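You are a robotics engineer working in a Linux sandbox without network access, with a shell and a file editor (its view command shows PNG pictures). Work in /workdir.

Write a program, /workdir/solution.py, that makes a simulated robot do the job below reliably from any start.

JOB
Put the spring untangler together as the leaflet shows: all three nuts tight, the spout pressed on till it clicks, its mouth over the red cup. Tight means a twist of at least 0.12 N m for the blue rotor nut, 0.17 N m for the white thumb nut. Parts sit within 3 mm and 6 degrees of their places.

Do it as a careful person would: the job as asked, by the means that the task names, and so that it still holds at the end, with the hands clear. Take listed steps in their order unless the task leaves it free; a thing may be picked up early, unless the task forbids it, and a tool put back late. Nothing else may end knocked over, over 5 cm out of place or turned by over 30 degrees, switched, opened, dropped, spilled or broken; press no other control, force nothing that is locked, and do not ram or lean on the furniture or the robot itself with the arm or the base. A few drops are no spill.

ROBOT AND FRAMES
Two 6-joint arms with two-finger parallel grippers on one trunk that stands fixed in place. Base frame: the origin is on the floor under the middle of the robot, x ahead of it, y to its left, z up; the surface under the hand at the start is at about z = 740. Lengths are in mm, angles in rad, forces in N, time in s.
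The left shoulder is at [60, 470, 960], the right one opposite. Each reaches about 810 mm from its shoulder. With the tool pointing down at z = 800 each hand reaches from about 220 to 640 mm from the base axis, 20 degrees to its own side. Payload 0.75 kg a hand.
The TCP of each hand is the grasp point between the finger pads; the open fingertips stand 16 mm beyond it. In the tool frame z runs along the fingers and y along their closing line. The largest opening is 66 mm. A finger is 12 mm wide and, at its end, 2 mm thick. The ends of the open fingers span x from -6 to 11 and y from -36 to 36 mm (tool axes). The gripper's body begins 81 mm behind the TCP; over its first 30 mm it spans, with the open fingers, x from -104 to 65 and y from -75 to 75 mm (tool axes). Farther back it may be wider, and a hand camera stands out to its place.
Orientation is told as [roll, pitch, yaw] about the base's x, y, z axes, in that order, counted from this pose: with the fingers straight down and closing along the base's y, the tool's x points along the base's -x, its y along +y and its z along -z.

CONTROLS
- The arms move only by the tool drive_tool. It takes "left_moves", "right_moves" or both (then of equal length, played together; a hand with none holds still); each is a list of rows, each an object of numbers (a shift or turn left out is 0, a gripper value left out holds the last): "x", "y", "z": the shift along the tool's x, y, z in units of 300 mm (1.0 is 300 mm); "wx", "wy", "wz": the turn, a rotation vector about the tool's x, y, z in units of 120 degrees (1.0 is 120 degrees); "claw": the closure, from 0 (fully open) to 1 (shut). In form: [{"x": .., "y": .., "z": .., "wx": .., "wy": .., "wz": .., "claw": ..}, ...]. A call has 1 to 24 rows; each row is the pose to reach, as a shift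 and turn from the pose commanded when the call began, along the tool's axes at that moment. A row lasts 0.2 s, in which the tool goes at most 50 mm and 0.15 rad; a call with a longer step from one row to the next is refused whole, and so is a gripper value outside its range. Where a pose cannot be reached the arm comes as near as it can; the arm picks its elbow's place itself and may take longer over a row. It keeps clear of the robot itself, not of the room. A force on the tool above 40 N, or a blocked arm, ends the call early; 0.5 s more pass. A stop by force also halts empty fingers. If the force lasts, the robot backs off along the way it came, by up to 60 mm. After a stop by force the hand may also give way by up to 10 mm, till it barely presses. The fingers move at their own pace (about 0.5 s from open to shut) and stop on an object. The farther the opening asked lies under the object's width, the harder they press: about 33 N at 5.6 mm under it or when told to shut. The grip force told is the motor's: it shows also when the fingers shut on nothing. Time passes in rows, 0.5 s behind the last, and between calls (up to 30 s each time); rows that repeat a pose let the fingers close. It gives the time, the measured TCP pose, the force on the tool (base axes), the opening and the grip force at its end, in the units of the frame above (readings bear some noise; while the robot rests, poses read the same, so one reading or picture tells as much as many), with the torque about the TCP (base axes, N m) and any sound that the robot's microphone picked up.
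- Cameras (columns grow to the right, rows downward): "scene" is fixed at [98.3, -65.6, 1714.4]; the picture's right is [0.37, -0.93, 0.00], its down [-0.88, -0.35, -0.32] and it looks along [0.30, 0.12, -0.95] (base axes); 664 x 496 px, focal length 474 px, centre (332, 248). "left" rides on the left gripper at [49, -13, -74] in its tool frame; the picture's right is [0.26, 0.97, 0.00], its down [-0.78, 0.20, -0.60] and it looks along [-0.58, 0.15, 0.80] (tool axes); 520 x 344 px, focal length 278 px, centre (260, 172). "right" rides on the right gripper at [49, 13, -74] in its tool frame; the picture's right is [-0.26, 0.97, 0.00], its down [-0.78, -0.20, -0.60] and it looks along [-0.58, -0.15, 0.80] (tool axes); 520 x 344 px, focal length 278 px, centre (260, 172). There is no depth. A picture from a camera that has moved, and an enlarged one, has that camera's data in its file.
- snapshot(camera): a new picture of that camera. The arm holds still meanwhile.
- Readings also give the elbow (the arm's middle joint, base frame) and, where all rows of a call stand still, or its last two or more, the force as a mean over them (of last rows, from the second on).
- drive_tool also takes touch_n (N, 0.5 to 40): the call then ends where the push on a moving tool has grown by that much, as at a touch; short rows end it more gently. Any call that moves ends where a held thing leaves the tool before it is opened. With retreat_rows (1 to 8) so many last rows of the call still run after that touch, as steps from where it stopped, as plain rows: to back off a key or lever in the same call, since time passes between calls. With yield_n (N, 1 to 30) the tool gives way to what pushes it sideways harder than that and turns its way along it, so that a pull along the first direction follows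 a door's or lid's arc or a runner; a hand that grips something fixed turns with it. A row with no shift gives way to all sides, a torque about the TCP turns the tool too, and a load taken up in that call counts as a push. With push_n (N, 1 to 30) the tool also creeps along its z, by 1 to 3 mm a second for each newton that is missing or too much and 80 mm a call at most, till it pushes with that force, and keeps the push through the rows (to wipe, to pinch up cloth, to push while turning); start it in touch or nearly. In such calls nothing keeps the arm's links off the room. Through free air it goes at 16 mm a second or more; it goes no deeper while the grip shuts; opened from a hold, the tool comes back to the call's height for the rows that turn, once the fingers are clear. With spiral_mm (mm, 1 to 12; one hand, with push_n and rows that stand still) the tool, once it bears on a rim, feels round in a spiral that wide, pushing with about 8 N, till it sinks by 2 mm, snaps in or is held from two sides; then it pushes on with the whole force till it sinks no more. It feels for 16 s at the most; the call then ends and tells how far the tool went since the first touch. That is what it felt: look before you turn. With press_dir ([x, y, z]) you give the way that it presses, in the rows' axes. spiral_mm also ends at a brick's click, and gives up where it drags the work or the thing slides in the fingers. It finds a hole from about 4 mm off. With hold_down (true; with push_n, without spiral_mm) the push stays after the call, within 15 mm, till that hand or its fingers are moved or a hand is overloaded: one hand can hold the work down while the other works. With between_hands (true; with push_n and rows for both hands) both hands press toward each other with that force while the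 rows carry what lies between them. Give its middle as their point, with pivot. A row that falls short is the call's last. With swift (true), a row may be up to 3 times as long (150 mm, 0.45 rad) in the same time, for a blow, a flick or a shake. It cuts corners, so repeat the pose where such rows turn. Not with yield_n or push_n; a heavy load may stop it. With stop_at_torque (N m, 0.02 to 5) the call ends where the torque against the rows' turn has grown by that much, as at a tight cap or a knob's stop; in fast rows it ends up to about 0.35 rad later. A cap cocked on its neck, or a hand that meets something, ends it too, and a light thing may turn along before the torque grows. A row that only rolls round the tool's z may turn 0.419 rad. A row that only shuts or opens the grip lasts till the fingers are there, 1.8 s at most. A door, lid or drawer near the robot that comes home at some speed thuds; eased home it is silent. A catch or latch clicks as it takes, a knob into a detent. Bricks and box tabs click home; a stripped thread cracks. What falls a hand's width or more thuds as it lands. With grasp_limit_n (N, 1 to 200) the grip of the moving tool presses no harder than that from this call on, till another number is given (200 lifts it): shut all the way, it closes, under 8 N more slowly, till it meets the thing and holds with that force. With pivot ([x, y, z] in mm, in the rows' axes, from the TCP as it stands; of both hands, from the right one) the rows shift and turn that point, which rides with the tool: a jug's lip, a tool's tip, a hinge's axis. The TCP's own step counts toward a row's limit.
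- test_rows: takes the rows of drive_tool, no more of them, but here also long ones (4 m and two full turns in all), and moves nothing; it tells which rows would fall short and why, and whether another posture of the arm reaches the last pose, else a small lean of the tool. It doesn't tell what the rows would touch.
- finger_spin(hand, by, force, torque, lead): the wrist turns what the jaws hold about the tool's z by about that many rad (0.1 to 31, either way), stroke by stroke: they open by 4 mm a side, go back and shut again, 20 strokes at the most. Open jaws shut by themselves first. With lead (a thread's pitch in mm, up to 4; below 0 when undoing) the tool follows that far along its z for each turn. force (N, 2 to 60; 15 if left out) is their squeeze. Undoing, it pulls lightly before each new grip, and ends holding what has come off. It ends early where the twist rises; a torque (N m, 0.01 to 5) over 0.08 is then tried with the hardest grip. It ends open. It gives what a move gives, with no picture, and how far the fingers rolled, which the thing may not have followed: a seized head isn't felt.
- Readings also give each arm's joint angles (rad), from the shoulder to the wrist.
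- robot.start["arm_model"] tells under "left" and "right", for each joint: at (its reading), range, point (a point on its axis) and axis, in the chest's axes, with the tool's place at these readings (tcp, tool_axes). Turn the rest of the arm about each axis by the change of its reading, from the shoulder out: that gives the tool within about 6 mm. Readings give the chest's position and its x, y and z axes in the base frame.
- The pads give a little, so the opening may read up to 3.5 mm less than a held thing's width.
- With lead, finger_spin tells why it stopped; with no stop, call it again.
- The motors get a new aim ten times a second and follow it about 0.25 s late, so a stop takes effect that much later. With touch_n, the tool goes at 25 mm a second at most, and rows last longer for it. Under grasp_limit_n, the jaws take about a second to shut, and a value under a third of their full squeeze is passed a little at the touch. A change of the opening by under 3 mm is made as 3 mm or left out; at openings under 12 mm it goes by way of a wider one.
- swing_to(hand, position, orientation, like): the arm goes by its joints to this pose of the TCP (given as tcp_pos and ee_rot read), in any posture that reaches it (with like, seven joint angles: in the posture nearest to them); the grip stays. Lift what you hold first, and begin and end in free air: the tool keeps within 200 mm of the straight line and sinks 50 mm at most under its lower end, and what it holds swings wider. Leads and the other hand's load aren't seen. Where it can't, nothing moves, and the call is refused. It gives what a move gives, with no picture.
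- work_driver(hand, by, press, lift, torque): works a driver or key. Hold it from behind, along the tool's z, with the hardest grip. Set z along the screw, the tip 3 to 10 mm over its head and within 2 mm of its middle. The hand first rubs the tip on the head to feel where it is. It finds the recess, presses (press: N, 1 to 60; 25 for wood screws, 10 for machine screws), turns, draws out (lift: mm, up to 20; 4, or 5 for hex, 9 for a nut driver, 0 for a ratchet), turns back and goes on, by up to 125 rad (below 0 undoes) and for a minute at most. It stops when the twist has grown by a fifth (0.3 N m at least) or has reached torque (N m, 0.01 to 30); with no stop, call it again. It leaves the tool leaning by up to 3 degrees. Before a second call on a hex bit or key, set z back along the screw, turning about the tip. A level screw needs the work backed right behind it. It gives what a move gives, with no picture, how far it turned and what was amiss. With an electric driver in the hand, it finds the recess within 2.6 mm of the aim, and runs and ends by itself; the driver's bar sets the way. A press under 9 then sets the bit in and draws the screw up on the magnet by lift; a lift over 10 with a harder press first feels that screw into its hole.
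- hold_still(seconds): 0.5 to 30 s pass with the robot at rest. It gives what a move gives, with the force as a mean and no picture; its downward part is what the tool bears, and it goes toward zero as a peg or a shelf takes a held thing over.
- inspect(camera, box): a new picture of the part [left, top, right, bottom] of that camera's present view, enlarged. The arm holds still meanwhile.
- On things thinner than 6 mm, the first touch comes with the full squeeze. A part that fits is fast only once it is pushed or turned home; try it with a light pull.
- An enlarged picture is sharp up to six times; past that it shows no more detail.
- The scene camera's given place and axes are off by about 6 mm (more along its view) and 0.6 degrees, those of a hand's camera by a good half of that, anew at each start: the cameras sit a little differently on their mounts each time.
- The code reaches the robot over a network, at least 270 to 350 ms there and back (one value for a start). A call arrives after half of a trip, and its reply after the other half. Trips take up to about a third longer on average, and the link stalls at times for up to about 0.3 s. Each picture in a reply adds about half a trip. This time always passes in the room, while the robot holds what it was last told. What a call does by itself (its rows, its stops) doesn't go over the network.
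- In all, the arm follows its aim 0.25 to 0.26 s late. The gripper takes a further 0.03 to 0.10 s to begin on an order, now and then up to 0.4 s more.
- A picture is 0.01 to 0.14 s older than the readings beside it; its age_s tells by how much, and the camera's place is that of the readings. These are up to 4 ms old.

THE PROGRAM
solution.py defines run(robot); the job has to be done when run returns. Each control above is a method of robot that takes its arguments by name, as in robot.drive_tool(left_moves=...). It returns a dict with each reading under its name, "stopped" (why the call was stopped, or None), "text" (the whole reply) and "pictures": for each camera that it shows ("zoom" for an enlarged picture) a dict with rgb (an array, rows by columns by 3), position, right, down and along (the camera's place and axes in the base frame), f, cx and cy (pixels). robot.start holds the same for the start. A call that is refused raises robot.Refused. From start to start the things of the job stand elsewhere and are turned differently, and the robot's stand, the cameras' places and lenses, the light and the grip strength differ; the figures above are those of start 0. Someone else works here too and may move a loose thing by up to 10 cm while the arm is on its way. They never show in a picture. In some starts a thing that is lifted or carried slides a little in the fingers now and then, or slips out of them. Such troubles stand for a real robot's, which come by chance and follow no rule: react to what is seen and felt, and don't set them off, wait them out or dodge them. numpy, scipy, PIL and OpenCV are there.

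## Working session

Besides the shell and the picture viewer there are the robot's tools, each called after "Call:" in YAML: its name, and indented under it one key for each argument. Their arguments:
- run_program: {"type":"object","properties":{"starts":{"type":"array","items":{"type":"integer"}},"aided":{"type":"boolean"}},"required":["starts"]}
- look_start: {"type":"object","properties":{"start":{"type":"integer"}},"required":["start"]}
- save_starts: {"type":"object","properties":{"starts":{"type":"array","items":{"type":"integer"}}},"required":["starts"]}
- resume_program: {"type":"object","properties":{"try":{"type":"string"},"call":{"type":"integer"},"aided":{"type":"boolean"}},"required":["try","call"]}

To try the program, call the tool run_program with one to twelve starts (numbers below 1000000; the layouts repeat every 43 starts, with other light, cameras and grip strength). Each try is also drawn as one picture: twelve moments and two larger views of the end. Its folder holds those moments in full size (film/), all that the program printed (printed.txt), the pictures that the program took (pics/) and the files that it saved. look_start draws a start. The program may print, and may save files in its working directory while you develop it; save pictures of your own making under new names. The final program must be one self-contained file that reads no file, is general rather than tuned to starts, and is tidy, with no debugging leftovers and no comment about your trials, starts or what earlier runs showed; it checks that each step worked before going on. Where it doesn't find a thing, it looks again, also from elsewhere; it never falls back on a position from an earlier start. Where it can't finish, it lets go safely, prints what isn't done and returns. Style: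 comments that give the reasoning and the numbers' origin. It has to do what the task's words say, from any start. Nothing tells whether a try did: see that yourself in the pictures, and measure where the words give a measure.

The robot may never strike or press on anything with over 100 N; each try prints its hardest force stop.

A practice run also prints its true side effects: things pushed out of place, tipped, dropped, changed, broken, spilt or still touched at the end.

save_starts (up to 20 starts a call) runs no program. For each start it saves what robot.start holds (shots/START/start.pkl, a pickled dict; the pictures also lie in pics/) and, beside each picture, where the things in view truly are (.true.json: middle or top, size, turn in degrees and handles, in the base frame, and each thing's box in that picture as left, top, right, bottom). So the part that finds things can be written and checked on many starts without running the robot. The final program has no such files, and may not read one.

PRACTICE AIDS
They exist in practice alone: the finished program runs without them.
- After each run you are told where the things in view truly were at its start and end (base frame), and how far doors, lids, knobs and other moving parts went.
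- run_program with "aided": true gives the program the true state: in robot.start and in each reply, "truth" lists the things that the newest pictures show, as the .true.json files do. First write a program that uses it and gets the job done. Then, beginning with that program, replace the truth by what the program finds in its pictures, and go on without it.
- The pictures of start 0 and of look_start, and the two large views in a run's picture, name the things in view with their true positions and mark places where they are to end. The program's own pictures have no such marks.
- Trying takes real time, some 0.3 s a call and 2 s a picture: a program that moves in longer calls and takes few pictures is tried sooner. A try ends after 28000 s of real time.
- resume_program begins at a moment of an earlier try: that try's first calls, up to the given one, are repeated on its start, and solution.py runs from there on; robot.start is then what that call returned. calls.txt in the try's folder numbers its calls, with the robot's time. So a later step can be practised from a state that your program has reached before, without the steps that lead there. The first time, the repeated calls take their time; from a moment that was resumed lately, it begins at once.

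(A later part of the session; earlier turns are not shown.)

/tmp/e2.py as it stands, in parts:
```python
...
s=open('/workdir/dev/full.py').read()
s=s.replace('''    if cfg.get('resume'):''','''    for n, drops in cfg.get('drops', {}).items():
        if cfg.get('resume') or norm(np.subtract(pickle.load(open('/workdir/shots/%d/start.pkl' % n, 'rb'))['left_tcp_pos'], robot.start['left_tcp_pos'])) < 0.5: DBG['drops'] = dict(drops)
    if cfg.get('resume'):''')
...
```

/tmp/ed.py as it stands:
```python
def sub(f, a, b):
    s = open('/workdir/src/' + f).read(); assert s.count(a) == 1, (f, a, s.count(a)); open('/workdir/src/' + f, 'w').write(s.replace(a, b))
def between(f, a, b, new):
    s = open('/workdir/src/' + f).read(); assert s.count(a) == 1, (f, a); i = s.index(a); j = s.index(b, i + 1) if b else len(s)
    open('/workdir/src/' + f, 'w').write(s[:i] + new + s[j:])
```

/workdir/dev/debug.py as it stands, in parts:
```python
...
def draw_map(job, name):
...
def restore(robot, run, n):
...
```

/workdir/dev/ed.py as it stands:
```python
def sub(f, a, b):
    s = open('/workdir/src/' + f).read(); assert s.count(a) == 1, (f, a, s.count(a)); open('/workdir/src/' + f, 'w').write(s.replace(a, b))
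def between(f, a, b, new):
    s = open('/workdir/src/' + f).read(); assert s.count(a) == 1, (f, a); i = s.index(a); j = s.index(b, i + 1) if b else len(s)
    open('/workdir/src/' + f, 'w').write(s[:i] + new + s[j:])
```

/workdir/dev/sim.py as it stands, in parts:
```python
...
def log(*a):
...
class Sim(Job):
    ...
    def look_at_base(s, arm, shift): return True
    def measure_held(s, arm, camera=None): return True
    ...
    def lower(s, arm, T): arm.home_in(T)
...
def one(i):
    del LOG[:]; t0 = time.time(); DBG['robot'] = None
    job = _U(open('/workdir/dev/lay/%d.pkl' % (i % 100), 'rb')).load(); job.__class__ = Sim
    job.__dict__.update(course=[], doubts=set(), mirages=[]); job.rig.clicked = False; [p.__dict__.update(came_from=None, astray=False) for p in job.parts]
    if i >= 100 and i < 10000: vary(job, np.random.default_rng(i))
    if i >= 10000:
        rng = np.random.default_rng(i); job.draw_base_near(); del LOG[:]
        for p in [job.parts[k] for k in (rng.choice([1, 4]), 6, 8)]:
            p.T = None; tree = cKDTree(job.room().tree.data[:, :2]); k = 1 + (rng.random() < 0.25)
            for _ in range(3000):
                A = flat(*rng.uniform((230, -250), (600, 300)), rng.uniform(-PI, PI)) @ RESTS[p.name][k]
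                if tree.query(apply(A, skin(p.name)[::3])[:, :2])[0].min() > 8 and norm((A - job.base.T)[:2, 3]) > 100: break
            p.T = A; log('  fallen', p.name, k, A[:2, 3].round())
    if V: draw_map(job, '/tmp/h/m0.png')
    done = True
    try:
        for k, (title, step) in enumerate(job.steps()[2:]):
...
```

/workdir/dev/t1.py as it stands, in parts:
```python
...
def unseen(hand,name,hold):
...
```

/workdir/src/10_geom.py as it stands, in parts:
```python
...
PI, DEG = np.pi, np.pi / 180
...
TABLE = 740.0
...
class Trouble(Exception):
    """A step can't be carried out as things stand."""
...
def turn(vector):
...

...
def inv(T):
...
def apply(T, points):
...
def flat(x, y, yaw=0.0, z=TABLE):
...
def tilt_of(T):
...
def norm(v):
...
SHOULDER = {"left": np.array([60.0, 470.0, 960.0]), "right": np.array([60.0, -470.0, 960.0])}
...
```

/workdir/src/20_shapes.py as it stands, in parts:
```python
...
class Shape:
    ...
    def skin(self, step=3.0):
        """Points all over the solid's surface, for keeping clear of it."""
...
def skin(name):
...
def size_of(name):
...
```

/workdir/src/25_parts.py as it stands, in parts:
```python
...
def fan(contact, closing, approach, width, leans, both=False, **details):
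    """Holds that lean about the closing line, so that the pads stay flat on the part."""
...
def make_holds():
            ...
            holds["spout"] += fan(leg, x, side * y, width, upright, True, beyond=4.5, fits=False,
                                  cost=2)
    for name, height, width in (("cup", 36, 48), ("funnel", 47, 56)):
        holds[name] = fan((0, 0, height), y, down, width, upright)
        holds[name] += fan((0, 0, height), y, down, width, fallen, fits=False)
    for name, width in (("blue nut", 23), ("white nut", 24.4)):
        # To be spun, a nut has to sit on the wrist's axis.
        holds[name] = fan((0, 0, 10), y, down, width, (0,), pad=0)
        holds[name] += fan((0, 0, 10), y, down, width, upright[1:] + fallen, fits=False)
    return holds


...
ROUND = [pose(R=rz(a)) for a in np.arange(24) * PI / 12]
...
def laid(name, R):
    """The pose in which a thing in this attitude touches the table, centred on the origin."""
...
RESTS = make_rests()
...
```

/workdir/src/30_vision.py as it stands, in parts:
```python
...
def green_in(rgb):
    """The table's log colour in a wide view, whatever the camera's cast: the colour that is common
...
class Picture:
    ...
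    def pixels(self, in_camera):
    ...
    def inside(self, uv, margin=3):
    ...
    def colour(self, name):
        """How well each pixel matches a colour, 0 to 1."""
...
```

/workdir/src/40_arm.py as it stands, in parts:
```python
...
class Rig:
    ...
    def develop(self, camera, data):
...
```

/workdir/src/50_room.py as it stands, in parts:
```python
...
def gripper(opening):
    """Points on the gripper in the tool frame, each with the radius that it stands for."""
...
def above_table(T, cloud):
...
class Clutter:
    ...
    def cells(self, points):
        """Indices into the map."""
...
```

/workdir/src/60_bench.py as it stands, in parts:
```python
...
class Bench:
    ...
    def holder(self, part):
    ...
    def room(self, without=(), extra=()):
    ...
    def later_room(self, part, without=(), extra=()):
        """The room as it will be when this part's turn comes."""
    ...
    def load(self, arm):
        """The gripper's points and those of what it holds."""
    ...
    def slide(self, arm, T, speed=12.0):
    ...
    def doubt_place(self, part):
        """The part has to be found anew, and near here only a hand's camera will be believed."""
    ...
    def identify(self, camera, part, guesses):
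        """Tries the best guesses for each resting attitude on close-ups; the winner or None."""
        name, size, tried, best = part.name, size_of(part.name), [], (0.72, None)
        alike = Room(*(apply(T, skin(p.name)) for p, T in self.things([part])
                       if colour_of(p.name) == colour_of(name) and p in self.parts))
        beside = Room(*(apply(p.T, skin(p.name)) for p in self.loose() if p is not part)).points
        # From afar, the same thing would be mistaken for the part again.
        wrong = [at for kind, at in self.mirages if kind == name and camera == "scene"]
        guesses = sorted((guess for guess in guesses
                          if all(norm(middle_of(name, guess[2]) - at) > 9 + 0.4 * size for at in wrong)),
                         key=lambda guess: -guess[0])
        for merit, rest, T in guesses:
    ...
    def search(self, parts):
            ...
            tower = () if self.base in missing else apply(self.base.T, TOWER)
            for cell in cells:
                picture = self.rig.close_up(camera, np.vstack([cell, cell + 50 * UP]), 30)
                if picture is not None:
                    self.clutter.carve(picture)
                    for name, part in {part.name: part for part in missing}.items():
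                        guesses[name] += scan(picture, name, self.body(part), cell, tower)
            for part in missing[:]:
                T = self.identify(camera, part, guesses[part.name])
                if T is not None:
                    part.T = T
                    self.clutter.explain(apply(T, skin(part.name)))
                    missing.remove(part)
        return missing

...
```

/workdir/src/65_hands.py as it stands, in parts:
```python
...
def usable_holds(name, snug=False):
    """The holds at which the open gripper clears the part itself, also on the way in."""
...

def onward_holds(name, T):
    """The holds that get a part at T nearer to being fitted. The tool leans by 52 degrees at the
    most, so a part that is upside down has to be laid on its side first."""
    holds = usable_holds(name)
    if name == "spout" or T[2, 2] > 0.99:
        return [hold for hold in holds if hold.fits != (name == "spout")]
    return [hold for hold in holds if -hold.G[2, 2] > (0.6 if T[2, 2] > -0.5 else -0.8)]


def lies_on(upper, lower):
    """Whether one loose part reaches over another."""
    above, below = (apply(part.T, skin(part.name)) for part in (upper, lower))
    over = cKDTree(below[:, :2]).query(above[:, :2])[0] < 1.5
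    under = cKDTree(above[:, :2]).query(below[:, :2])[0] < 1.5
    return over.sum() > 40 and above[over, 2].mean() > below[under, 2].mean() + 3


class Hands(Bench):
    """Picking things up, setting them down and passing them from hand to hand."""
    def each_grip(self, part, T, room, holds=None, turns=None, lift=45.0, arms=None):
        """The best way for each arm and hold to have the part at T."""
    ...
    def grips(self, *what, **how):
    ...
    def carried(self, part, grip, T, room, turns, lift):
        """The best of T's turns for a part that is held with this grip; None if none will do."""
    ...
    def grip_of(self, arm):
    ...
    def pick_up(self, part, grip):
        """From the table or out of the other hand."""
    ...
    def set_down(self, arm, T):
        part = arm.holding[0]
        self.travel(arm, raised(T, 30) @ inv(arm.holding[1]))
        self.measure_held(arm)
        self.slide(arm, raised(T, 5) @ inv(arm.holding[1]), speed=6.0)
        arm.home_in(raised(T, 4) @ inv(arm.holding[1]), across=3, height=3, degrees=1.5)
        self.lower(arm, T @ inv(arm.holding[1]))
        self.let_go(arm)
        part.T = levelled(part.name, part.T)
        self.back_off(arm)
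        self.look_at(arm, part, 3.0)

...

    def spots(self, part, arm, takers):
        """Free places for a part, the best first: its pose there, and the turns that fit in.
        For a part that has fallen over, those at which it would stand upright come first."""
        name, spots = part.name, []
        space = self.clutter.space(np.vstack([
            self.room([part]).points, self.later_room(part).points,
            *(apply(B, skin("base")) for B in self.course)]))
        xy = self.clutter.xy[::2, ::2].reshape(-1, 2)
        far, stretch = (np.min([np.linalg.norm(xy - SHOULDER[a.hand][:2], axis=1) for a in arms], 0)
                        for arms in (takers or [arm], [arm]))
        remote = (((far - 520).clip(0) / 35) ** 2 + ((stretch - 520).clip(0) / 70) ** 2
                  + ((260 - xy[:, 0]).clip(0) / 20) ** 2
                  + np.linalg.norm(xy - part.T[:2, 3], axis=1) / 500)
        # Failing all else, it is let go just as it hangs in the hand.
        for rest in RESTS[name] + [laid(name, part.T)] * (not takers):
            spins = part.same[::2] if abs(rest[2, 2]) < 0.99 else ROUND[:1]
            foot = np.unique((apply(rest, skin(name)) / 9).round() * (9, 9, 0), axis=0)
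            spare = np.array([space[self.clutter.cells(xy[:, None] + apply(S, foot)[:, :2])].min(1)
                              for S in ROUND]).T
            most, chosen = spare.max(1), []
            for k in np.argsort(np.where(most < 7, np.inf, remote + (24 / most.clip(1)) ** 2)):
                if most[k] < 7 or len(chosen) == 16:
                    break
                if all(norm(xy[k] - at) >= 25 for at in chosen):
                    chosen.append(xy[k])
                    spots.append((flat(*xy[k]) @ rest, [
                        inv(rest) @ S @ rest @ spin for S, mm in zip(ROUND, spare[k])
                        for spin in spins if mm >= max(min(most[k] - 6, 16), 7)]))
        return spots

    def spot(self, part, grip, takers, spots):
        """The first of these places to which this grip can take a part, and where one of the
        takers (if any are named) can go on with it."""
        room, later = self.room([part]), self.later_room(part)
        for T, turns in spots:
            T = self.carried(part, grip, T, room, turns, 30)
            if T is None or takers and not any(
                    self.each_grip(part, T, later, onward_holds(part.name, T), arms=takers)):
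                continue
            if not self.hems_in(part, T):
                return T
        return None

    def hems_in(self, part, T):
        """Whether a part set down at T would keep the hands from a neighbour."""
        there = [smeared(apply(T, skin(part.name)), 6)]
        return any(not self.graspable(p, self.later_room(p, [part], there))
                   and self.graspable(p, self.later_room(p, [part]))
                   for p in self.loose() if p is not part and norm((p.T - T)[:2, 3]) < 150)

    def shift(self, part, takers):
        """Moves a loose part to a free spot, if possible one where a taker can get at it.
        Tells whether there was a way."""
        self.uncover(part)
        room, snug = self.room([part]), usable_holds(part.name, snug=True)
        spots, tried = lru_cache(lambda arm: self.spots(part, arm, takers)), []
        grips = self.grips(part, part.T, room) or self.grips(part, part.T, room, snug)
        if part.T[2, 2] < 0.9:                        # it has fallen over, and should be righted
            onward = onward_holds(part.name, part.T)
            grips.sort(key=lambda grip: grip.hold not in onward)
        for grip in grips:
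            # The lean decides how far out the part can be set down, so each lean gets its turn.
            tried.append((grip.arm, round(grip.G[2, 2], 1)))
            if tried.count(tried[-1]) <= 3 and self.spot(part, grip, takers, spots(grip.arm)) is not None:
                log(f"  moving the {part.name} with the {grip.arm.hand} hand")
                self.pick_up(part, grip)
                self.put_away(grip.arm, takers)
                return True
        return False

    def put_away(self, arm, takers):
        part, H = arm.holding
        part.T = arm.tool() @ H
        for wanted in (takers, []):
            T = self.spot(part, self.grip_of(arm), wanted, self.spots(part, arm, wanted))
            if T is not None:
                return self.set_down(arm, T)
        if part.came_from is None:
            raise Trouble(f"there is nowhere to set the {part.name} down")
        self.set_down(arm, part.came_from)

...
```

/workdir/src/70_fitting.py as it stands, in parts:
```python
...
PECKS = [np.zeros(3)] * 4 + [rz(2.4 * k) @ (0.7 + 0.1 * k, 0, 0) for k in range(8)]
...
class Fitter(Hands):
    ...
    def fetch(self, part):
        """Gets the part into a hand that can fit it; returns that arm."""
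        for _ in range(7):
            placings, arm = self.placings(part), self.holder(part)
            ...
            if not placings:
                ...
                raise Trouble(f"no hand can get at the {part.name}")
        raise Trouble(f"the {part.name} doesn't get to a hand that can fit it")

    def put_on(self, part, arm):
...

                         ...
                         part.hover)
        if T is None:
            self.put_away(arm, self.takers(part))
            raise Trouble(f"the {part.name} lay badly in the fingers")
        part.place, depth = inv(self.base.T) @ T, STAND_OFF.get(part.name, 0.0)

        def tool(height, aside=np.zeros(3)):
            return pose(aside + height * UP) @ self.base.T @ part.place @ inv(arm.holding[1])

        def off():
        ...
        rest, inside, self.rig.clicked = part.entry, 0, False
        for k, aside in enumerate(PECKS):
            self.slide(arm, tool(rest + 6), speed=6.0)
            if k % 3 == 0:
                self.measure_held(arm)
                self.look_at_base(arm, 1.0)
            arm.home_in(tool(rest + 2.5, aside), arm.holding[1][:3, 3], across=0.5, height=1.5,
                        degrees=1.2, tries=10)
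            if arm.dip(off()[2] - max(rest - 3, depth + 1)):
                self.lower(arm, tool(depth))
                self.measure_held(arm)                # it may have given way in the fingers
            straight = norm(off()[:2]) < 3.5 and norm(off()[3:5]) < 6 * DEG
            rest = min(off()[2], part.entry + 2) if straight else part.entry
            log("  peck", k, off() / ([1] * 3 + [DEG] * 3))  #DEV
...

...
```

```bash
cd /workdir && export OMP_NUM_THREADS=1 OPENBLAS_NUM_THREADS=1 && python3 - <<'E'
import sys; sys.path.insert(0,'dev')
from ed import *
between('65_hands.py', '''        spots, tried = lru_cache(lambda arm''', '''    def put_away''', '''        grips = self.grips(part, part.T, room) or self.grips(part, part.T, room, snug)
        spots, tried = lru_cache(lambda arm: self.spots(part, arm, takers)), []
        for rest, grip in product(range(len(RESTS[part.name]) + (not takers)), grips):
            # The lean decides how far out the part can be set down, so each lean gets its turn.
            tried.append((rest, grip.arm, round(grip.G[2, 2], 1)))
            if (tried.count(tried[-1]) <= 3
                    and self.spot(part, grip, takers, spots(grip.arm)[rest]) is not None):
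                log(f"  moving the {part.name} with the {grip.arm.hand} hand")
                self.pick_up(part, grip)
                self.put_away(grip.arm, takers)
                return True
        return False

''')
sub('65_hands.py', '''            T = self.spot(part, self.grip_of(arm), wanted, self.spots(part, arm, wanted))
''', '''            T = self.spot(part, self.grip_of(arm), wanted, sum(self.spots(part, arm, wanted), []))
''')
sub('65_hands.py', '''        """Free places for a part, the best first: its pose there, and the turns that fit in.
        For a part that has fallen over, those at which it would stand upright come first."""
''', '''        """For each attitude, the upright one first, a list of free places for a part, the best
        first: its pose there, and the turns that fit in."""
''')
sub('65_hands.py', '''            most, chosen = spare.max(1), []
''', '''            most, chosen = spare.max(1), []
            spots.append([])
''')
sub('65_hands.py', '''                    spots.append((flat(*xy[k]) @ rest, [''', '''                    spots[-1].append((flat(*xy[k]) @ rest, [''')
sub('65_hands.py', '''    return [hold for hold in holds if -hold.G[2, 2] > (0.6 if T[2, 2] > -0.5 else -0.8)]
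''', '''    rest = flat(0, 0) @ RESTS[name][int(T[2, 2] < -0.5)]
    return [hold for hold in holds
            if any(tool[2, 2] < -0.6 and above_table(tool, gripper(hold.opening)) > 1.2
                   for tool in (rest @ S @ hold.G for S in ROUND[::12]))]
''')
sub('25_parts.py', '''        holds[name] += fan((0, 0, 10), y, down, width, upright[1:] + fallen, fits=False)
''', '''        holds[name] += fan((0, 0, 10), y, down, width, upright[1:] + fallen[:6], fits=False)
        holds[name] += fan((0, 0, 6.4), y, down, width, fallen[6:], beyond=3.5, fits=False)
''')
E
time timeout 560 python3 dev/sim.py 10000-10011
```

```text
10000 FAIL 77s  | bn,bn,bn,bn,bn,bn,bn,bn,bn,bn,bn,bn,bn,bn,bn,bn,bn,bn,bn,bn,bn fallen blue nut 1 [ 446. -125.] ; fallen cup 1 [329. -99.] ; fallen funnel 1 [ 336. -156.] ; TROUBLE the blue nut doesn't get to a hand that can fit it
10001 FAIL 29s  | bn,wn,wn,cup fallen blue nut 1 [353. -43.] ; fallen cup 1 [526. 145.] ; fallen funnel 2 [233. -30.] ; TROUBLE no hand can get at the funnel ; TROUBLE the funnel is nowhere to be seen
10002 FAIL 73s  | wn,wn,wn,wn,wn,wn,wn,wn,wn,wn,wn,wn,wn,wn,wn,wn,wn,wn,wn,wn,wn,wn,wn fallen white nut 1 [553. -59.] ; fallen cup 1 [453. -23.] ; fallen funnel 1 [255. -82.] ; TROUBLE the white nut doesn't get to a hand that can fit it
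10003 ok 37s  | bn,bn,bn,lid,wn,wn,cup,cup,funnel fallen blue nut 1 [ 593. -117.] ; fallen cup 1 [ 450. -112.] ; fallen funnel 1 [545. -42.]
10004 FAIL 167s  | funnel,bn,bn,wn,cup,funnel,funnel,funnel,funnel,funnel,funnel,funnel,funnel,funnel,funnel,funnel,funnel,funnel,funnel,funnel,funnel,funnel,funnel,funnel,funnel,funnel fallen blue nut 1 [312. -52.] ; fallen cup 1 [479.   8.] ; fallen funnel 2 [242.  -6.] ; TROUBLE the funnel doesn't get to a hand that can fit it
10005 FAIL 5s  |  fallen blue nut 1 [584. 153.] ; fallen cup 1 [243.  -9.] ; fallen funnel 1 [ 266. -188.] ; TROUBLE no hand can get at the blue nut ; TROUBLE the blue nut is nowhere to be seen
10006 ok 37s  | cup,drum,bn,bn,bn,wn,wn,wn,cup,funnel fallen blue nut 1 [581. 176.] ; fallen cup 2 [537. 153.] ; fallen funnel 1 [476.  73.]
10007 FAIL 96s  | funnel,bn,bn,bn,bn,bn,bn,bn,bn,bn,bn,bn,bn,bn,bn,bn,bn,bn,bn,bn,bn,bn fallen blue nut 2 [ 510. -128.] ; fallen cup 1 [604. -34.] ; fallen funnel 1 [217. 106.] ; TROUBLE the blue nut doesn't get to a hand that can fit it
10008 ok 31s  | bn,bn,wn,cup fallen blue nut 1 [472. 220.] ; fallen cup 1 [443. -11.] ; fallen funnel 1 [536. 190.]
10009 FAIL 119s  | bn,wn,wn,wn,funnel,funnel,funnel,funnel,funnel,funnel,funnel,funnel,funnel,funnel,funnel,funnel,funnel,funnel,funnel,funnel,funnel,funnel,funnel,funnel,funnel fallen white nut 1 [454. -17.] ; fallen cup 1 [ 388. -140.] ; fallen funnel 2 [ 317. -145.] ; TROUBLE the funnel doesn't get to a hand that can fit it
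10010 FAIL 58s  | lid,wn,wn,wn,wn,wn,wn,wn,wn,wn,wn,wn,wn,wn,wn,wn,wn,wn,wn,wn,wn,wn fallen white nut 2 [499. 297.] ; fallen cup 1 [ 266. -195.] ; fallen funnel 1 [243. -40.] ; TROUBLE the white nut doesn't get to a hand that can fit it
10011 ok 37s  | cup,wn,wn,cup,cup fallen white nut 1 [495. 273.] ; fallen cup 2 [ 270. -123.] ; fallen funnel 1 [ 252. -168.]
ok 4 of 12 moves 14.2
real	6m29.264s
user	12m25.078s
sys	0m5.038s
```

```bash
cd /workdir && export OMP_NUM_THREADS=1 OPENBLAS_NUM_THREADS=1 && cat > /tmp/t3.py <<'E'
import sys; I=int(sys.argv[1]); sys.argv=['x']
exec(open('/workdir/dev/sim.py').read().split("if __name__")[0])
for n in ('blue nut','white nut','cup','funnel'):
    for k in (1,2):
        T=flat(0,0)@RESTS[n][k]; print(n,k,round(tilt_of(T)/DEG),[round(np.degrees(np.arctan2(h.G[0,2],-h.G[2,2]))) for h in onward_holds(n,T)])
_shift=Hands.shift; cnt=[0]
def shift(s, part, takers):
    if tilt_of(part.T) > 0.5 and part.name != 'spout':
        cnt[0]+=1
        grips = s.grips(part, part.T, s.room([part]))
        print('SHIFT', part.name, part.T[:2,3].round(), 'tilt', round(tilt_of(part.T)/DEG), 'axis', part.T[:2,2].round(2), [t.hand for t in takers], [(g.arm.hand[0], round(np.degrees(np.arctan2(g.G[0,2],-g.G[2,2]))), round(float(g.cost),1)) for g in grips])
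        if cnt[0]==4:
            for g in grips:
                sp=s.spots(part,g.arm,takers); room=s.room([part])
                print('  ', g.arm.hand, round(np.degrees(np.arctan2(g.G[0,2],-g.G[2,2]))), [(len(x), sum(s.carried(part,g,T,room,t,30) is not None for T,t in x)) for x in sp])
            draw_map(s,'/workdir/pics/a.png'); os._exit(0)
    return _shift(s, part, takers)
Hands.shift=shift
one(I)
E
(timeout 300 python3 -u /tmp/t3.py 10002 > /tmp/o1 2>&1; cp pics/a.png pics/b.png) ; cat /tmp/o1 | cut -c1-330
```

```text
blue nut 1 90 [0, -15, 15, -30, 30, -42, 42, 52]
blue nut 2 180 [-42, -52, 52, -70, 70, -90, 90, -110, 110, -135, 135]
white nut 1 90 [0, -15, 15, -30, 30, -42, 42, 52]
white nut 2 180 [-42, -52, 52, -70, 70, -90, 90, -110, 110, -135, 135]
cup 1 90 [0, -15, 15, -30, 30, -42, 42, -52, 52]
cup 2 180 [-42, 42, -52, 52, -70, 70, -90, 90, -110, 110, -135, 135]
funnel 1 65 [0, -15, 15, -30, 30, -42, 42, -52, 52]
funnel 2 180 [-15, 15, -30, 30, -42, 42, -52, 52, -70, 70, -90, 90, -110, 110]
SHIFT white nut [553. -59.] tilt 90 axis [ 0.71 -0.7 ] ['left'] []
SHIFT white nut [553. -59.] tilt 90 axis [ 0.71 -0.7 ] [] []
SHIFT white nut [375. -83.] tilt 90 axis [0.71 0.71] ['left'] [('r', 90, 0.2), ('r', 113, 0.6)]
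SHIFT white nut [375. -83.] tilt 90 axis [0.71 0.71] [] [('r', 90, 0.2), ('r', 113, 0.6)]
   right 90 [(16, 0), (16, 16), (16, 0), (16, 16)]
   right 113 [(16, 0), (16, 16), (16, 0), (16, 16)]
```

View /workdir/pics/b.png

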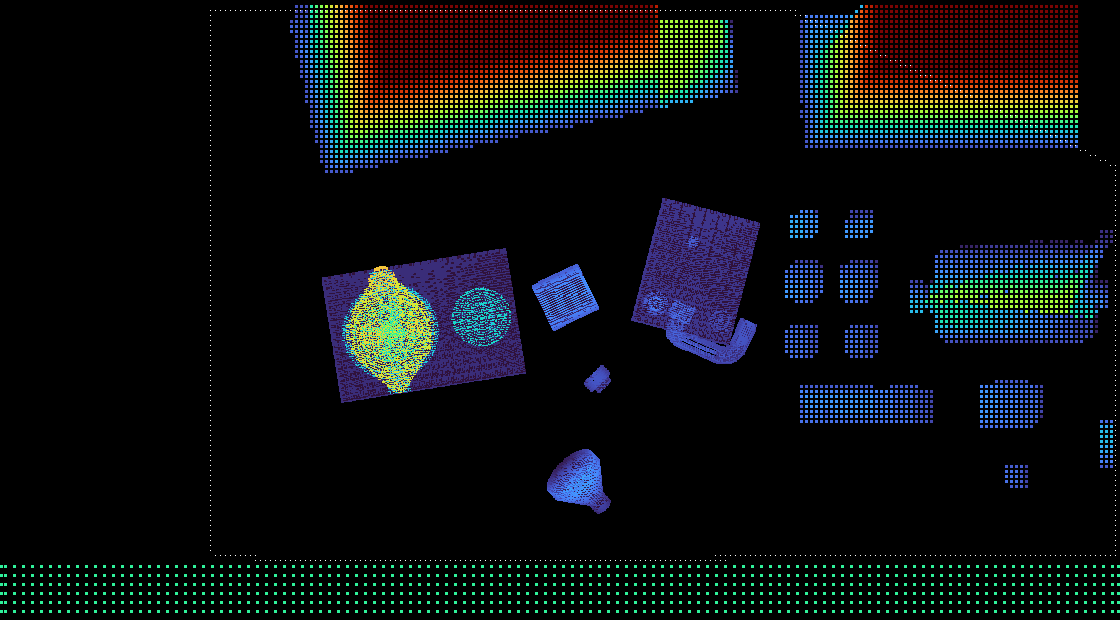

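```bash
cd /workdir && export OMP_NUM_THREADS=1 OPENBLAS_NUM_THREADS=1 && python3 - <<'E'
import sys; sys.path.insert(0,'dev')
from ed import *
between('65_hands.py', '''    def spot(self, part, grip, takers, spots):''', '''    def hems_in''', '''    def spot(self, part, grip, takers, spots):
        """The first of these places to which this grip can take a part, and where one of the
        takers (if any are named) can go on with it."""
        room, later = self.room([part]), self.later_room(part)
        if spots and spots[0][0][2, 2] < 0.9 and part.name != "spout":
            # Either hand may right a fallen part, but can only from one end: so each turn counts.
            takers = takers and list(self.arms.values())
            spots = [(T, turns[k:k + 12]) for T, turns in spots for k in range(0, len(turns), 24)]
        for T, turns in spots:
            T = self.carried(part, grip, T, room, turns, 30)
            if T is None or takers and not any(
                    self.each_grip(part, T, later, onward_holds(part.name, T), arms=takers)):
                continue
            if not self.hems_in(part, T):
                return T
        return None

''')
sub('65_hands.py', '''        for wanted in (takers, []):
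            T = self.spot(part, self.grip_of(arm), wanted, sum(self.spots(part, arm, wanted), []))
            if T is not None:
                return self.set_down(arm, T)
''', '''        for wanted in (takers, []):
            for spots in self.spots(part, arm, wanted):
                T = self.spot(part, self.grip_of(arm), wanted, spots)
                if T is not None:
                    return self.set_down(arm, T)
''')
s=open('dev/sim.py').read()
s=s.replace("k = 1 + (rng.random() < 0.25)", "k = 1 + (rng.random() < 0.3 and p.name != 'funnel')")
open('dev/sim.py','w').write(s)
E
time timeout 570 python3 dev/sim.py 10000-10011
```

```text
10000 ok 24s  | bn,bn,wn,cup fallen blue nut 1 [ 446. -125.] ; fallen cup 1 [329. -99.] ; fallen funnel 1 [ 336. -156.]
10001 ok 34s  | bn,wn,wn,cup,cup fallen blue nut 1 [353. -43.] ; fallen cup 2 [241. 295.] ; fallen funnel 1 [591.  -2.] ; TROUBLE the left arm has no clear way
10002 FAIL 62s  | wn,wn,wn,wn,wn,wn,wn,wn,wn,wn,wn,wn,wn,wn,wn,wn,wn,wn,wn,wn,wn,wn fallen white nut 2 [558. -65.] ; fallen cup 1 [453. -23.] ; fallen funnel 1 [255. -82.] ; TROUBLE the white nut doesn't get to a hand that can fit it
10003 ok 37s  | bn,bn,lid,wn,wn,cup,funnel fallen blue nut 1 [ 593. -117.] ; fallen cup 1 [ 450. -112.] ; fallen funnel 1 [545. -42.]
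10004 ok 29s  | bn,bn,wn,cup,funnel fallen blue nut 1 [312. -52.] ; fallen cup 1 [479.   8.] ; fallen funnel 1 [239. -34.]
10005 FAIL 5s  |  fallen blue nut 1 [584. 153.] ; fallen cup 1 [243.  -9.] ; fallen funnel 1 [ 266. -188.] ; TROUBLE no hand can get at the blue nut ; TROUBLE the blue nut is nowhere to be seen
10006 ok 33s  | cup,drum,bn,bn,wn,wn,cup fallen blue nut 1 [581. 176.] ; fallen cup 2 [537. 153.] ; fallen funnel 1 [601. -27.]
10007 FAIL 65s  | funnel,bn,bn,bn,bn,bn,bn,bn,bn,bn,bn,bn,bn,bn,bn,bn,bn,bn,bn,bn,bn,bn fallen blue nut 2 [ 510. -128.] ; fallen cup 1 [604. -34.] ; fallen funnel 1 [217. 106.] ; TROUBLE the blue nut doesn't get to a hand that can fit it
10008 ok 34s  | bn,bn,wn,cup,cup fallen blue nut 1 [472. 220.] ; fallen cup 1 [443. -11.] ; fallen funnel 1 [536. 190.]
10009 ok 22s  | bn,wn,wn,funnel fallen white nut 1 [454. -17.] ; fallen cup 1 [ 388. -140.] ; fallen funnel 1 [ 342. -134.]
10010 FAIL 38s  | wn,wn,wn,wn,wn,wn,wn,wn,wn,wn,wn,wn,wn,wn,wn,wn,wn,wn,wn,wn,wn fallen white nut 2 [499. 297.] ; fallen cup 1 [ 266. -195.] ; fallen funnel 1 [243. -40.] ; TROUBLE the white nut doesn't get to a hand that can fit it
10011 ok 27s  | wn,wn,cup fallen white nut 1 [495. 273.] ; fallen cup 2 [581. -22.] ; fallen funnel 1 [ 252. -168.]
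ok 8 of 12 moves 8.8
real	3m29.542s
user	6m42.347s
sys	0m4.334s
```

```bash
cd /workdir && export OMP_NUM_THREADS=1 OPENBLAS_NUM_THREADS=1 && cat > /tmp/t4.py <<'E'
import sys; sys.argv=['x']
exec(open('/workdir/dev/sim.py').read().split("if __name__")[0])
for n in ('blue nut','white nut'):
  for h in usable_holds(n):
    a=round(np.degrees(np.arctan2(h.G[0,2],-h.G[2,2])))
    if abs(a)>100:
        out=[]
        for k in (2,1):
            for S in ROUND[::12]:
                tool=flat(0,0)@RESTS[n][k]@S@h.G
                if tool[2,2]<-0.5: out.append((k, round(np.degrees(np.arccos(-tool[2,2]))), round(above_table(tool, gripper(h.opening)),1)))
        print(n,a,out)
E
python3 /tmp/t4.py
```

```text
blue nut -110 [(1, 20, np.float64(4.2))]
blue nut 110 [(1, 20, np.float64(4.2))]
blue nut -135 [(2, 45, np.float64(1.6)), (2, 45, np.float64(1.6)), (1, 45, np.float64(2.0))]
blue nut 135 [(2, 45, np.float64(-1.9)), (2, 45, np.float64(-1.9)), (1, 45, np.float64(5.5))]
blue nut -160 [(2, 20, np.float64(2.6)), (2, 20, np.float64(2.6))]
blue nut 160 [(2, 20, np.float64(2.6)), (2, 20, np.float64(2.6))]
blue nut -180 [(2, 0, np.float64(4.1)), (2, 0, np.float64(4.1))]
white nut -110 [(1, 20, np.float64(4.8))]
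white nut 110 [(1, 20, np.float64(4.8))]
white nut -135 [(2, 45, np.float64(2.6)), (2, 45, np.float64(2.6)), (1, 45, np.float64(2.6))]
white nut 135 [(2, 45, np.float64(-0.9)), (2, 45, np.float64(-0.9)), (1, 45, np.float64(6.1))]
white nut -160 [(2, 20, np.float64(3.6)), (2, 20, np.float64(3.6))]
white nut 160 [(2, 20, np.float64(3.6)), (2, 20, np.float64(3.6))]
white nut -180 [(2, 0, np.float64(5.1)), (2, 0, np.float64(5.1))]
```

```bash
cd /workdir && export OMP_NUM_THREADS=1 OPENBLAS_NUM_THREADS=1 && python3 - <<'E'
import sys; sys.path.insert(0,'dev')
from ed import *
sub('65_hands.py', '''            if T is None or takers and not any(
                    self.each_grip(part, T, later, onward_holds(part.name, T), arms=takers)):
                continue
            if not self.hems_in(part, T):
                return T
''', '''            if T is None:
                continue
            # From upside down on to its side is a gain as it is, so then any hold will do.
            holds = None if part.T[2, 2] < -0.9 < T[2, 2] else onward_holds(part.name, T)
            if ((not takers or any(self.each_grip(part, T, later, holds, arms=takers)))
                    and not self.hems_in(part, T)):
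                return T
''')
# the drum is measured in the hand only well above the base
sub('70_fitting.py', '''        for k, aside in enumerate(PECKS):
            self.slide(arm, tool(rest + 6), speed=6.0)
            if k % 3 == 0:
                self.measure_held(arm)
                self.look_at_base(arm, 1.0)
''', '''        # Low over the base, the edges that show through the drum would be taken for its own.
        opaque = part.name != "drum"
        for k, aside in enumerate(PECKS):
            if k and k % 3 == 0 and not opaque:
                self.slide(arm, tool(part.hover), speed=6.0)
                self.measure_held(arm)
            self.slide(arm, tool(rest + 6), speed=6.0)
            if k % 3 == 0:
                if opaque:
                    self.measure_held(arm)
                self.look_at_base(arm, 1.0)
''')
sub('70_fitting.py', '''                self.lower(arm, tool(depth))
                self.measure_held(arm)                # it may have given way in the fingers
''', '''                self.lower(arm, tool(depth))
                if opaque:
                    self.measure_held(arm)            # it may have given way in the fingers
''')
sub('70_fitting.py', '''        raise Trouble(f"the {part.name} doesn't get to a hand that can fit it")
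''', '''        if not self.holder(part):
            self.doubt_place(part)
        raise Trouble(f"the {part.name} doesn't get to a hand that can fit it")
''')
sub('60_bench.py', '''        name, size, tried, best = part.name, size_of(part.name), [], (0.72, None)
''', '''        name, size, tried, best = part.name, size_of(part.name), [], (0.72, None)
''')
sub('60_bench.py', '''                T = self.identify(camera, part, guesses[part.name])
                if T is not None:
''', '''                T = self.identify(camera, part, guesses[part.name])
                # From afar, a cup or a nut looks much the same either way up.
                if T is not None and (camera != "scene" or T[2, 2] > -0.9):
''')
sub('65_hands.py', '''across=3, height=3, degrees=1.5)
        self.lower(arm, T''', '''across=3, height=3, degrees=1.5, tries=8)
        self.lower(arm, T''')
E
time timeout 570 python3 dev/sim.py 10002 10007 10010 10012-10020; ls runs/037_start110/pics | head -8; cat runs/037_start110/pics/$(ls runs/037_start110/pics | grep json | sed -n 5p) | head -c 600
```

```text
10002 FAIL 28s  | wn,wn,wn,wn,wn,wn,wn,wn fallen white nut 2 [558. -65.] ; fallen cup 1 [453. -23.] ; fallen funnel 1 [255. -82.] ; TROUBLE the white nut doesn't get to a hand that can fit it ; TROUBLE the white nut is nowhere to be seen
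10007 FAIL 26s  | bn,bn,bn,bn,bn,bn,bn fallen blue nut 2 [ 510. -128.] ; fallen cup 1 [604. -34.] ; fallen funnel 1 [217. 106.] ; TROUBLE the blue nut doesn't get to a hand that can fit it ; TROUBLE the blue nut is nowhere to be seen
10010 FAIL 30s  | wn,wn,wn,wn,wn,wn,wn,wn fallen white nut 2 [499. 297.] ; fallen cup 1 [ 266. -195.] ; fallen funnel 1 [243. -40.] ; TROUBLE the white nut doesn't get to a hand that can fit it ; TROUBLE the white nut is nowhere to be seen
10012 ok 28s  | bn,wn,wn,wn,wn,funnel fallen white nut 2 [ 545. -193.] ; fallen cup 1 [231. -73.] ; fallen funnel 1 [267. 120.]
10013 ok 29s  | bn,wn,wn,cup,funnel fallen blue nut 1 [422. 298.] ; fallen cup 1 [563.  75.] ; fallen funnel 1 [572. -20.]
10014 FAIL 30s  | bn,bn,wn,cup,cup,spout fallen blue nut 1 [360. 269.] ; fallen cup 1 [414. -17.] ; fallen funnel 1 [602.  73.] ; TROUBLE no hand can get at the funnel ; TROUBLE the funnel is nowhere to be seen
10015 ok 31s  | bn,wn,wn,wn,cup fallen white nut 1 [ 430. -131.] ; fallen cup 1 [598.  15.] ; fallen funnel 1 [494. 162.]
10016 ok 22s  | wn,wn,cup fallen white nut 1 [317. -54.] ; fallen cup 1 [229.  55.] ; fallen funnel 1 [ 257. -231.]
10017 ok 32s  | funnel,bn,wn,wn,wn,wn,cup fallen white nut 2 [460. -71.] ; fallen cup 1 [539.  80.] ; fallen funnel 1 [273.  72.]
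000_left.json
000_left.png
000_right.json
000_right.png
000_scene.json
000_scene.png
004_zoom.json
004_zoom.png
{"position": [181.7, 591.1, 1426.3], "right": [-0.9498, -0.3129, 0.0], "down": [-0.2073, 0.6293, -0.749], "along": [0.2343, -0.7114, -0.6626], "f": 1795.4, "cx": 97.7, "cy": 138.8, "age_s": 0.088}multiprocessing.pool.RemoteTraceback: 
"""
Traceback (most recent call last):
  File "/workdir/dev/sim.py", line 84, in one
    job = _U(open('/workdir/dev/lay/%d.pkl' % (i % 100), 'rb')).load(); job.__class__ = Sim
             ~~~~^^^^^^^^^^^^^^^^^^^^^^^^^^^^^^^^^^^^^^^^^^^^^
FileNotFoundError: [Errno 2] No such file or directory: '/workdir/dev/lay/18.pkl'
"""

The above exception was the direct cause of the following exception:

Traceback (most recent call last):
  File "/workdir/dev/sim.py", line 119, in <module>
    for r in (map(one, ids) if len(ids) == 1 else Pool(2).imap(one, ids)):
              ^^^^^^^^^^^^^^^^^^^^^^^^^^^^^^^^^^^^^^^^^^^^^^^^^^^^^^^^^^
FileNotFoundError: [Errno 2] No such file or directory: '/workdir/dev/lay/18.pkl'

real	2m21.312s
user	4m10.739s
sys	0m3.687s
```

```bash
cd /workdir && export OMP_NUM_THREADS=1 OPENBLAS_NUM_THREADS=1 && timeout 300 python3 -u /tmp/t3.py 10010 2>&1 | tail -n +9 | cut -c1-260
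```

```text
SHIFT white nut [499. 297.] tilt 180 axis [0. 0.] ['left'] [('l', -180, 0.1), ('l', -160, 0.5), ('l', 175, 0.8), ('l', -180, 3.3)]
SHIFT white nut [512. 206.] tilt 90 axis [-0.5  -0.87] ['left'] [('l', 180, 1.3), ('l', 180, 4.3), ('l', -180, 4.5)]
SHIFT white nut [510. 197.] tilt 180 axis [-0.  0.] ['left'] [('l', 180, 1.0), ('l', -170, 1.0), ('l', -180, 1.2), ('l', 180, 3.5)]
SHIFT white nut [513. 205.] tilt 90 axis [-0.5  -0.87] ['left'] [('l', 180, 1.4), ('l', 180, 4.4), ('l', 180, 4.6)]
   left 180 [(16, 0), (16, 14), (16, 0)]
   left 180 [(16, 0), (16, 10), (16, 11)]
   left 180 [(16, 0), (16, 11), (16, 0)]
```

```bash
cd /workdir && export OMP_NUM_THREADS=1 OPENBLAS_NUM_THREADS=1 && python3 - <<'E'
import sys; sys.path.insert(0,'dev')
from ed import *
between('65_hands.py', '''    def spots(self, part, arm, takers):''', '''    def hems_in''', '''    def spots(self, part, arm, takers, rest):
        """Free places for a part in this attitude, the best first: its pose there, and the turns
        that fit in."""
        space = self.clutter.space(np.vstack([
            self.room([part]).points, self.later_room(part).points,
            *(apply(B, skin("base")) for B in self.course)]))
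        xy = self.clutter.xy[::2, ::2].reshape(-1, 2)
        far, stretch = (np.min([np.linalg.norm(xy - SHOULDER[a.hand][:2], axis=1) for a in arms], 0)
                        for arms in (takers or [arm], [arm]))
        remote = (((far - 520).clip(0) / 35) ** 2 + ((stretch - 520).clip(0) / 70) ** 2
                  + ((260 - xy[:, 0]).clip(0) / 20) ** 2
                  + np.linalg.norm(xy - part.T[:2, 3], axis=1) / 500)
        spins = part.same[::2] if abs(rest[2, 2]) < 0.99 else ROUND[:1]
        foot = np.unique((apply(rest, skin(part.name)) / 9).round() * (9, 9, 0), axis=0)
        spare = np.array([space[self.clutter.cells(xy[:, None] + apply(S, foot)[:, :2])].min(1)
                          for S in ROUND]).T
        most, chosen, spots = spare.max(1), [], []
        for k in np.argsort(np.where(most < 7, np.inf, remote + (24 / most.clip(1)) ** 2)):
            if most[k] < 7 or len(chosen) == 16:
                break
            if all(norm(xy[k] - at) >= 25 for at in chosen):
                chosen.append(xy[k])
                turns = [[inv(rest) @ S @ rest @ spin for spin in spins]
                         for S, mm in zip(ROUND, spare[k]) if mm >= max(min(most[k] - 6, 16), 7)]
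                # A fallen part can be righted from one end only, so each turn is a place of its own.
                spots += [(flat(*xy[k]) @ rest, some)
                          for some in (turns[::2] if len(spins) > 1 else [sum(turns, [])])]
        return spots

    def spot(self, part, grip, takers, spots):
        """The first of these places to which this grip can take a part, and where one of the
        takers (if any are named) can go on with it."""
        room, later = self.room([part]), self.later_room(part)
        for T, turns in spots:
            T = self.carried(part, grip, T, room, turns, 30)
            if T is None:
                continue
            # Either hand may right a fallen part.
            arms = takers if T[2, 2] > 0.9 or part.name == "spout" else None
            holds = onward_holds(part.name, T, part.T[2, 2] < -0.9)
            if ((not takers or any(self.each_grip(part, T, later, holds, arms=arms)))
                    and not self.hems_in(part, T)):
                return T
        return None

''')
between('65_hands.py', '''def onward_holds''', '''def lies_on''', '''def onward_holds(name, T, was_over):
    """The holds that get a part at T nearer to being fitted. The tool leans by 52 degrees at the
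    most, so a part that was upside down is first laid on its side, then turned round from above."""
    holds = usable_holds(name)
    if name == "spout" or T[2, 2] > 0.99:
        return [hold for hold in holds if hold.fits != (name == "spout")]
    if was_over and T[2, 2] > -0.5:
        return [hold for hold in holds if hold.G[2, 2] < 0.1]
    rest = flat(0, 0) @ RESTS[name][int(T[2, 2] < -0.5)]
    return [hold for hold in holds
            if any(tool[2, 2] < -0.6 and above_table(tool, gripper(hold.opening)) > 1.2
                   for tool in (rest @ S @ hold.G for S in ROUND[::12]))]


def attitudes(part, takers):
    """In which a part may be set down, the best first: none more fallen over than it is now.
    Failing all else, and with no taker in mind, it is let go just as it hangs in the hand."""
    rests = [rest for rest in RESTS[part.name]
             if part.name == "spout" or rest[2, 2] > part.T[2, 2] - 0.5]
    return rests + [laid(part.name, part.T)] * (not takers)


''')
between('65_hands.py', '''        spots, tried = lru_cache(lambda arm''', '''    def put_away''', '''        for rest in attitudes(part, takers):
            spots, tried = lru_cache(partial(self.spots, part, takers=tuple(takers))), []
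        return False

''')
between('65_hands.py', '''        for rest in attitudes(part, takers):
            spots, tried''', '''    def put_away''', '''        for rest in attitudes(part, takers):
            spots, tried = {}, []
            for grip in grips:
                # The lean decides how far out the part can be set down, so each lean gets its turn.
                tried.append((grip.arm, round(grip.G[2, 2], 1)))
                if tried.count(tried[-1]) > 3:
                    continue
                if grip.arm not in spots:
                    spots[grip.arm] = self.spots(part, grip.arm, takers, rest)
                if self.spot(part, grip, takers, spots[grip.arm]) is not None:
                    log(f"  moving the {part.name} with the {grip.arm.hand} hand")
                    self.pick_up(part, grip)
                    self.put_away(grip.arm, takers)
                    return True
        return False

''')
sub('65_hands.py', '''            for spots in self.spots(part, arm, wanted):
                T = self.spot(part, self.grip_of(arm), wanted, spots)
''', '''            for rest in attitudes(part, wanted):
                T = self.spot(part, self.grip_of(arm), wanted, self.spots(part, arm, wanted, rest))
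''')
E
time timeout 570 python3 dev/sim.py 10000-10017 | cut -c1-250
```

```text
10000 ok 20s  | bn,bn,wn,cup fallen blue nut 1 [ 446. -125.] ; fallen cup 1 [329. -99.] ; fallen funnel 1 [ 336. -156.]
10001 ok 24s  | bn,wn,wn,cup,cup fallen blue nut 1 [353. -43.] ; fallen cup 2 [241. 295.] ; fallen funnel 1 [591.  -2.]
10002 FAIL 25s  | wn,wn,wn,wn,wn,wn,wn,wn fallen white nut 2 [558. -65.] ; fallen cup 1 [453. -23.] ; fallen funnel 1 [255. -82.] ; TROUBLE the white nut doesn't get to a hand that can fit it ; TROUBLE the white nut is nowhere to be seen
10003 ok 24s  | bn,bn,lid,wn,wn,cup,funnel fallen blue nut 1 [ 593. -117.] ; fallen cup 1 [ 450. -112.] ; fallen funnel 1 [545. -42.]
10004 ok 25s  | bn,bn,wn,cup,cup,funnel fallen blue nut 1 [312. -52.] ; fallen cup 1 [479.   8.] ; fallen funnel 1 [239. -34.]
10005 FAIL 5s  |  fallen blue nut 1 [584. 153.] ; fallen cup 1 [243.  -9.] ; fallen funnel 1 [ 266. -188.] ; TROUBLE no hand can get at the blue nut ; TROUBLE the blue nut is nowhere to be seen
10006 ok 30s  | cup,drum,bn,bn,bn,wn,wn,cup,funnel fallen blue nut 1 [581. 176.] ; fallen cup 2 [537. 153.] ; fallen funnel 1 [476.  73.]
10007 ok 24s  | funnel,bn,bn,bn,bn,cup fallen blue nut 2 [ 510. -128.] ; fallen cup 1 [604. -34.] ; fallen funnel 1 [217. 106.]
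10008 ok 22s  | bn,bn,wn,cup,cup fallen blue nut 1 [472. 220.] ; fallen cup 1 [443. -11.] ; fallen funnel 1 [536. 190.]
10009 ok 17s  | bn,wn,wn,funnel fallen white nut 1 [454. -17.] ; fallen cup 1 [ 388. -140.] ; fallen funnel 1 [ 342. -134.]
10010 ok 21s  | wn,wn,wn,wn,wn,cup fallen white nut 2 [499. 297.] ; fallen cup 1 [ 266. -195.] ; fallen funnel 1 [243. -40.]
10011 ok 23s  | wn,wn,cup,cup fallen white nut 1 [495. 273.] ; fallen cup 2 [581. -22.] ; fallen funnel 1 [ 252. -168.]
10012 ok 24s  | bn,wn,wn,wn,wn,wn,funnel fallen white nut 2 [ 545. -193.] ; fallen cup 1 [231. -73.] ; fallen funnel 1 [267. 120.]
10013 ok 25s  | bn,lid,wn,wn,cup,funnel fallen blue nut 1 [422. 298.] ; fallen cup 1 [563.  75.] ; fallen funnel 1 [572. -20.]
10014 ok 20s  | funnel,bn,bn,wn,cup,spout fallen blue nut 1 [360. 269.] ; fallen cup 1 [414. -17.] ; fallen funnel 1 [602.  73.]
10015 ok 20s  | bn,wn,wn,wn,cup fallen white nut 1 [ 430. -131.] ; fallen cup 1 [598.  15.] ; fallen funnel 1 [494. 162.]
10016 ok 20s  | wn,wn,cup,cup fallen white nut 1 [ 552. -133.] ; fallen cup 2 [235.  32.] ; fallen funnel 1 [ 257. -231.] ; TROUBLE the right arm has no clear way
10017 ok 22s  | funnel,bn,wn,wn,wn,cup fallen white nut 2 [460. -71.] ; fallen cup 1 [539.  80.] ; fallen funnel 1 [273.  72.]
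ok 16 of 18 moves 5.4
real	3m22.492s
user	6m23.824s
sys	0m3.397s
```

```bash
cd /workdir && export OMP_NUM_THREADS=1 OPENBLAS_NUM_THREADS=1 && cat > dev/roof.py <<'E'
import sys; RUNS=sys.argv[1:]; sys.argv=['x']
import os, glob, json
os.makedirs('/tmp/rs', exist_ok=True); os.chdir('/tmp/rs')
exec(''.join(open(f).read() for f in sorted(glob.glob('/workdir/src/*.py'))) + open('/workdir/dev/debug.py').read())
ims=[]
for RUN in RUNS:
    d = '/workdir/runs/' + RUN; st = sorted(int(f[6:-4]) for f in os.listdir(d) if f.startswith('state_'))
    job = restore(None, RUN, st[2]); C = job.clutter; Z=(2,7,12,17,22); unseen = np.ones((len(Z),)+C.levels.shape, bool)
    if not hasattr(job.rig, 'usual_greens'): job.rig.usual_greens = {c: green_in(p.rgb) for c, p in job.rig.lenses.items()}
    for f in sorted(glob.glob(d + '/pics/*.json')):
        n, kind = os.path.basename(f)[:-5].split('_'); n=int(n); j = json.load(open(f))
        if n == 0 or n > st[2] or 'position' not in j: continue
        scene = norm(np.array(j['position']) - job.rig.lenses['scene'].told[:3, 3]) < 1
        if kind == 'zoom' and not (scene and n > st[1]): continue
        p = job.rig.develop('scene' if scene else kind, dict(j, rgb=cv2.imread(f[:-4] + 'png')[..., ::-1].copy()))
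        green = ndimage.binary_erosion(p.colour("green") > 0.6)
        for k,z in enumerate(Z):
            xy=C.xy[unseen[k]]; seen = apply(inv(p.pose), np.c_[xy, np.full(len(xy), TABLE + z)]); uv = p.pixels(seen)
            ok = (seen[:, 2] > 20) & p.inside(uv, 0); ok[ok] = green[tuple(uv[ok].round().astype(int).T[::-1])]
            unseen[k][unseen[k]] = ~ok
    im = np.zeros(C.levels.shape + (3,), np.uint8)
    im[unseen[4]] = (255,0,255); im[unseen[3]] = (0,0,255); im[unseen[2]] = (0,255,255); im[unseen[1]] = (0,255,0); im[unseen[0]] = (90,90,90); im[C.levels>0] = (200,200,200)
    ims.append(cv2.resize(im[::-1, ::-1][20:, 25:], None, fx=3, fy=3, interpolation=cv2.INTER_NEAREST))
cv2.imwrite('/workdir/pics/a.png', np.vstack([np.hstack(ims[i:i+2]) for i in range(0,len(ims),2)]))
E
python3 dev/roof.py 037_start110 037_start102 037_start63 037_start94
```

```text
(no output)
```

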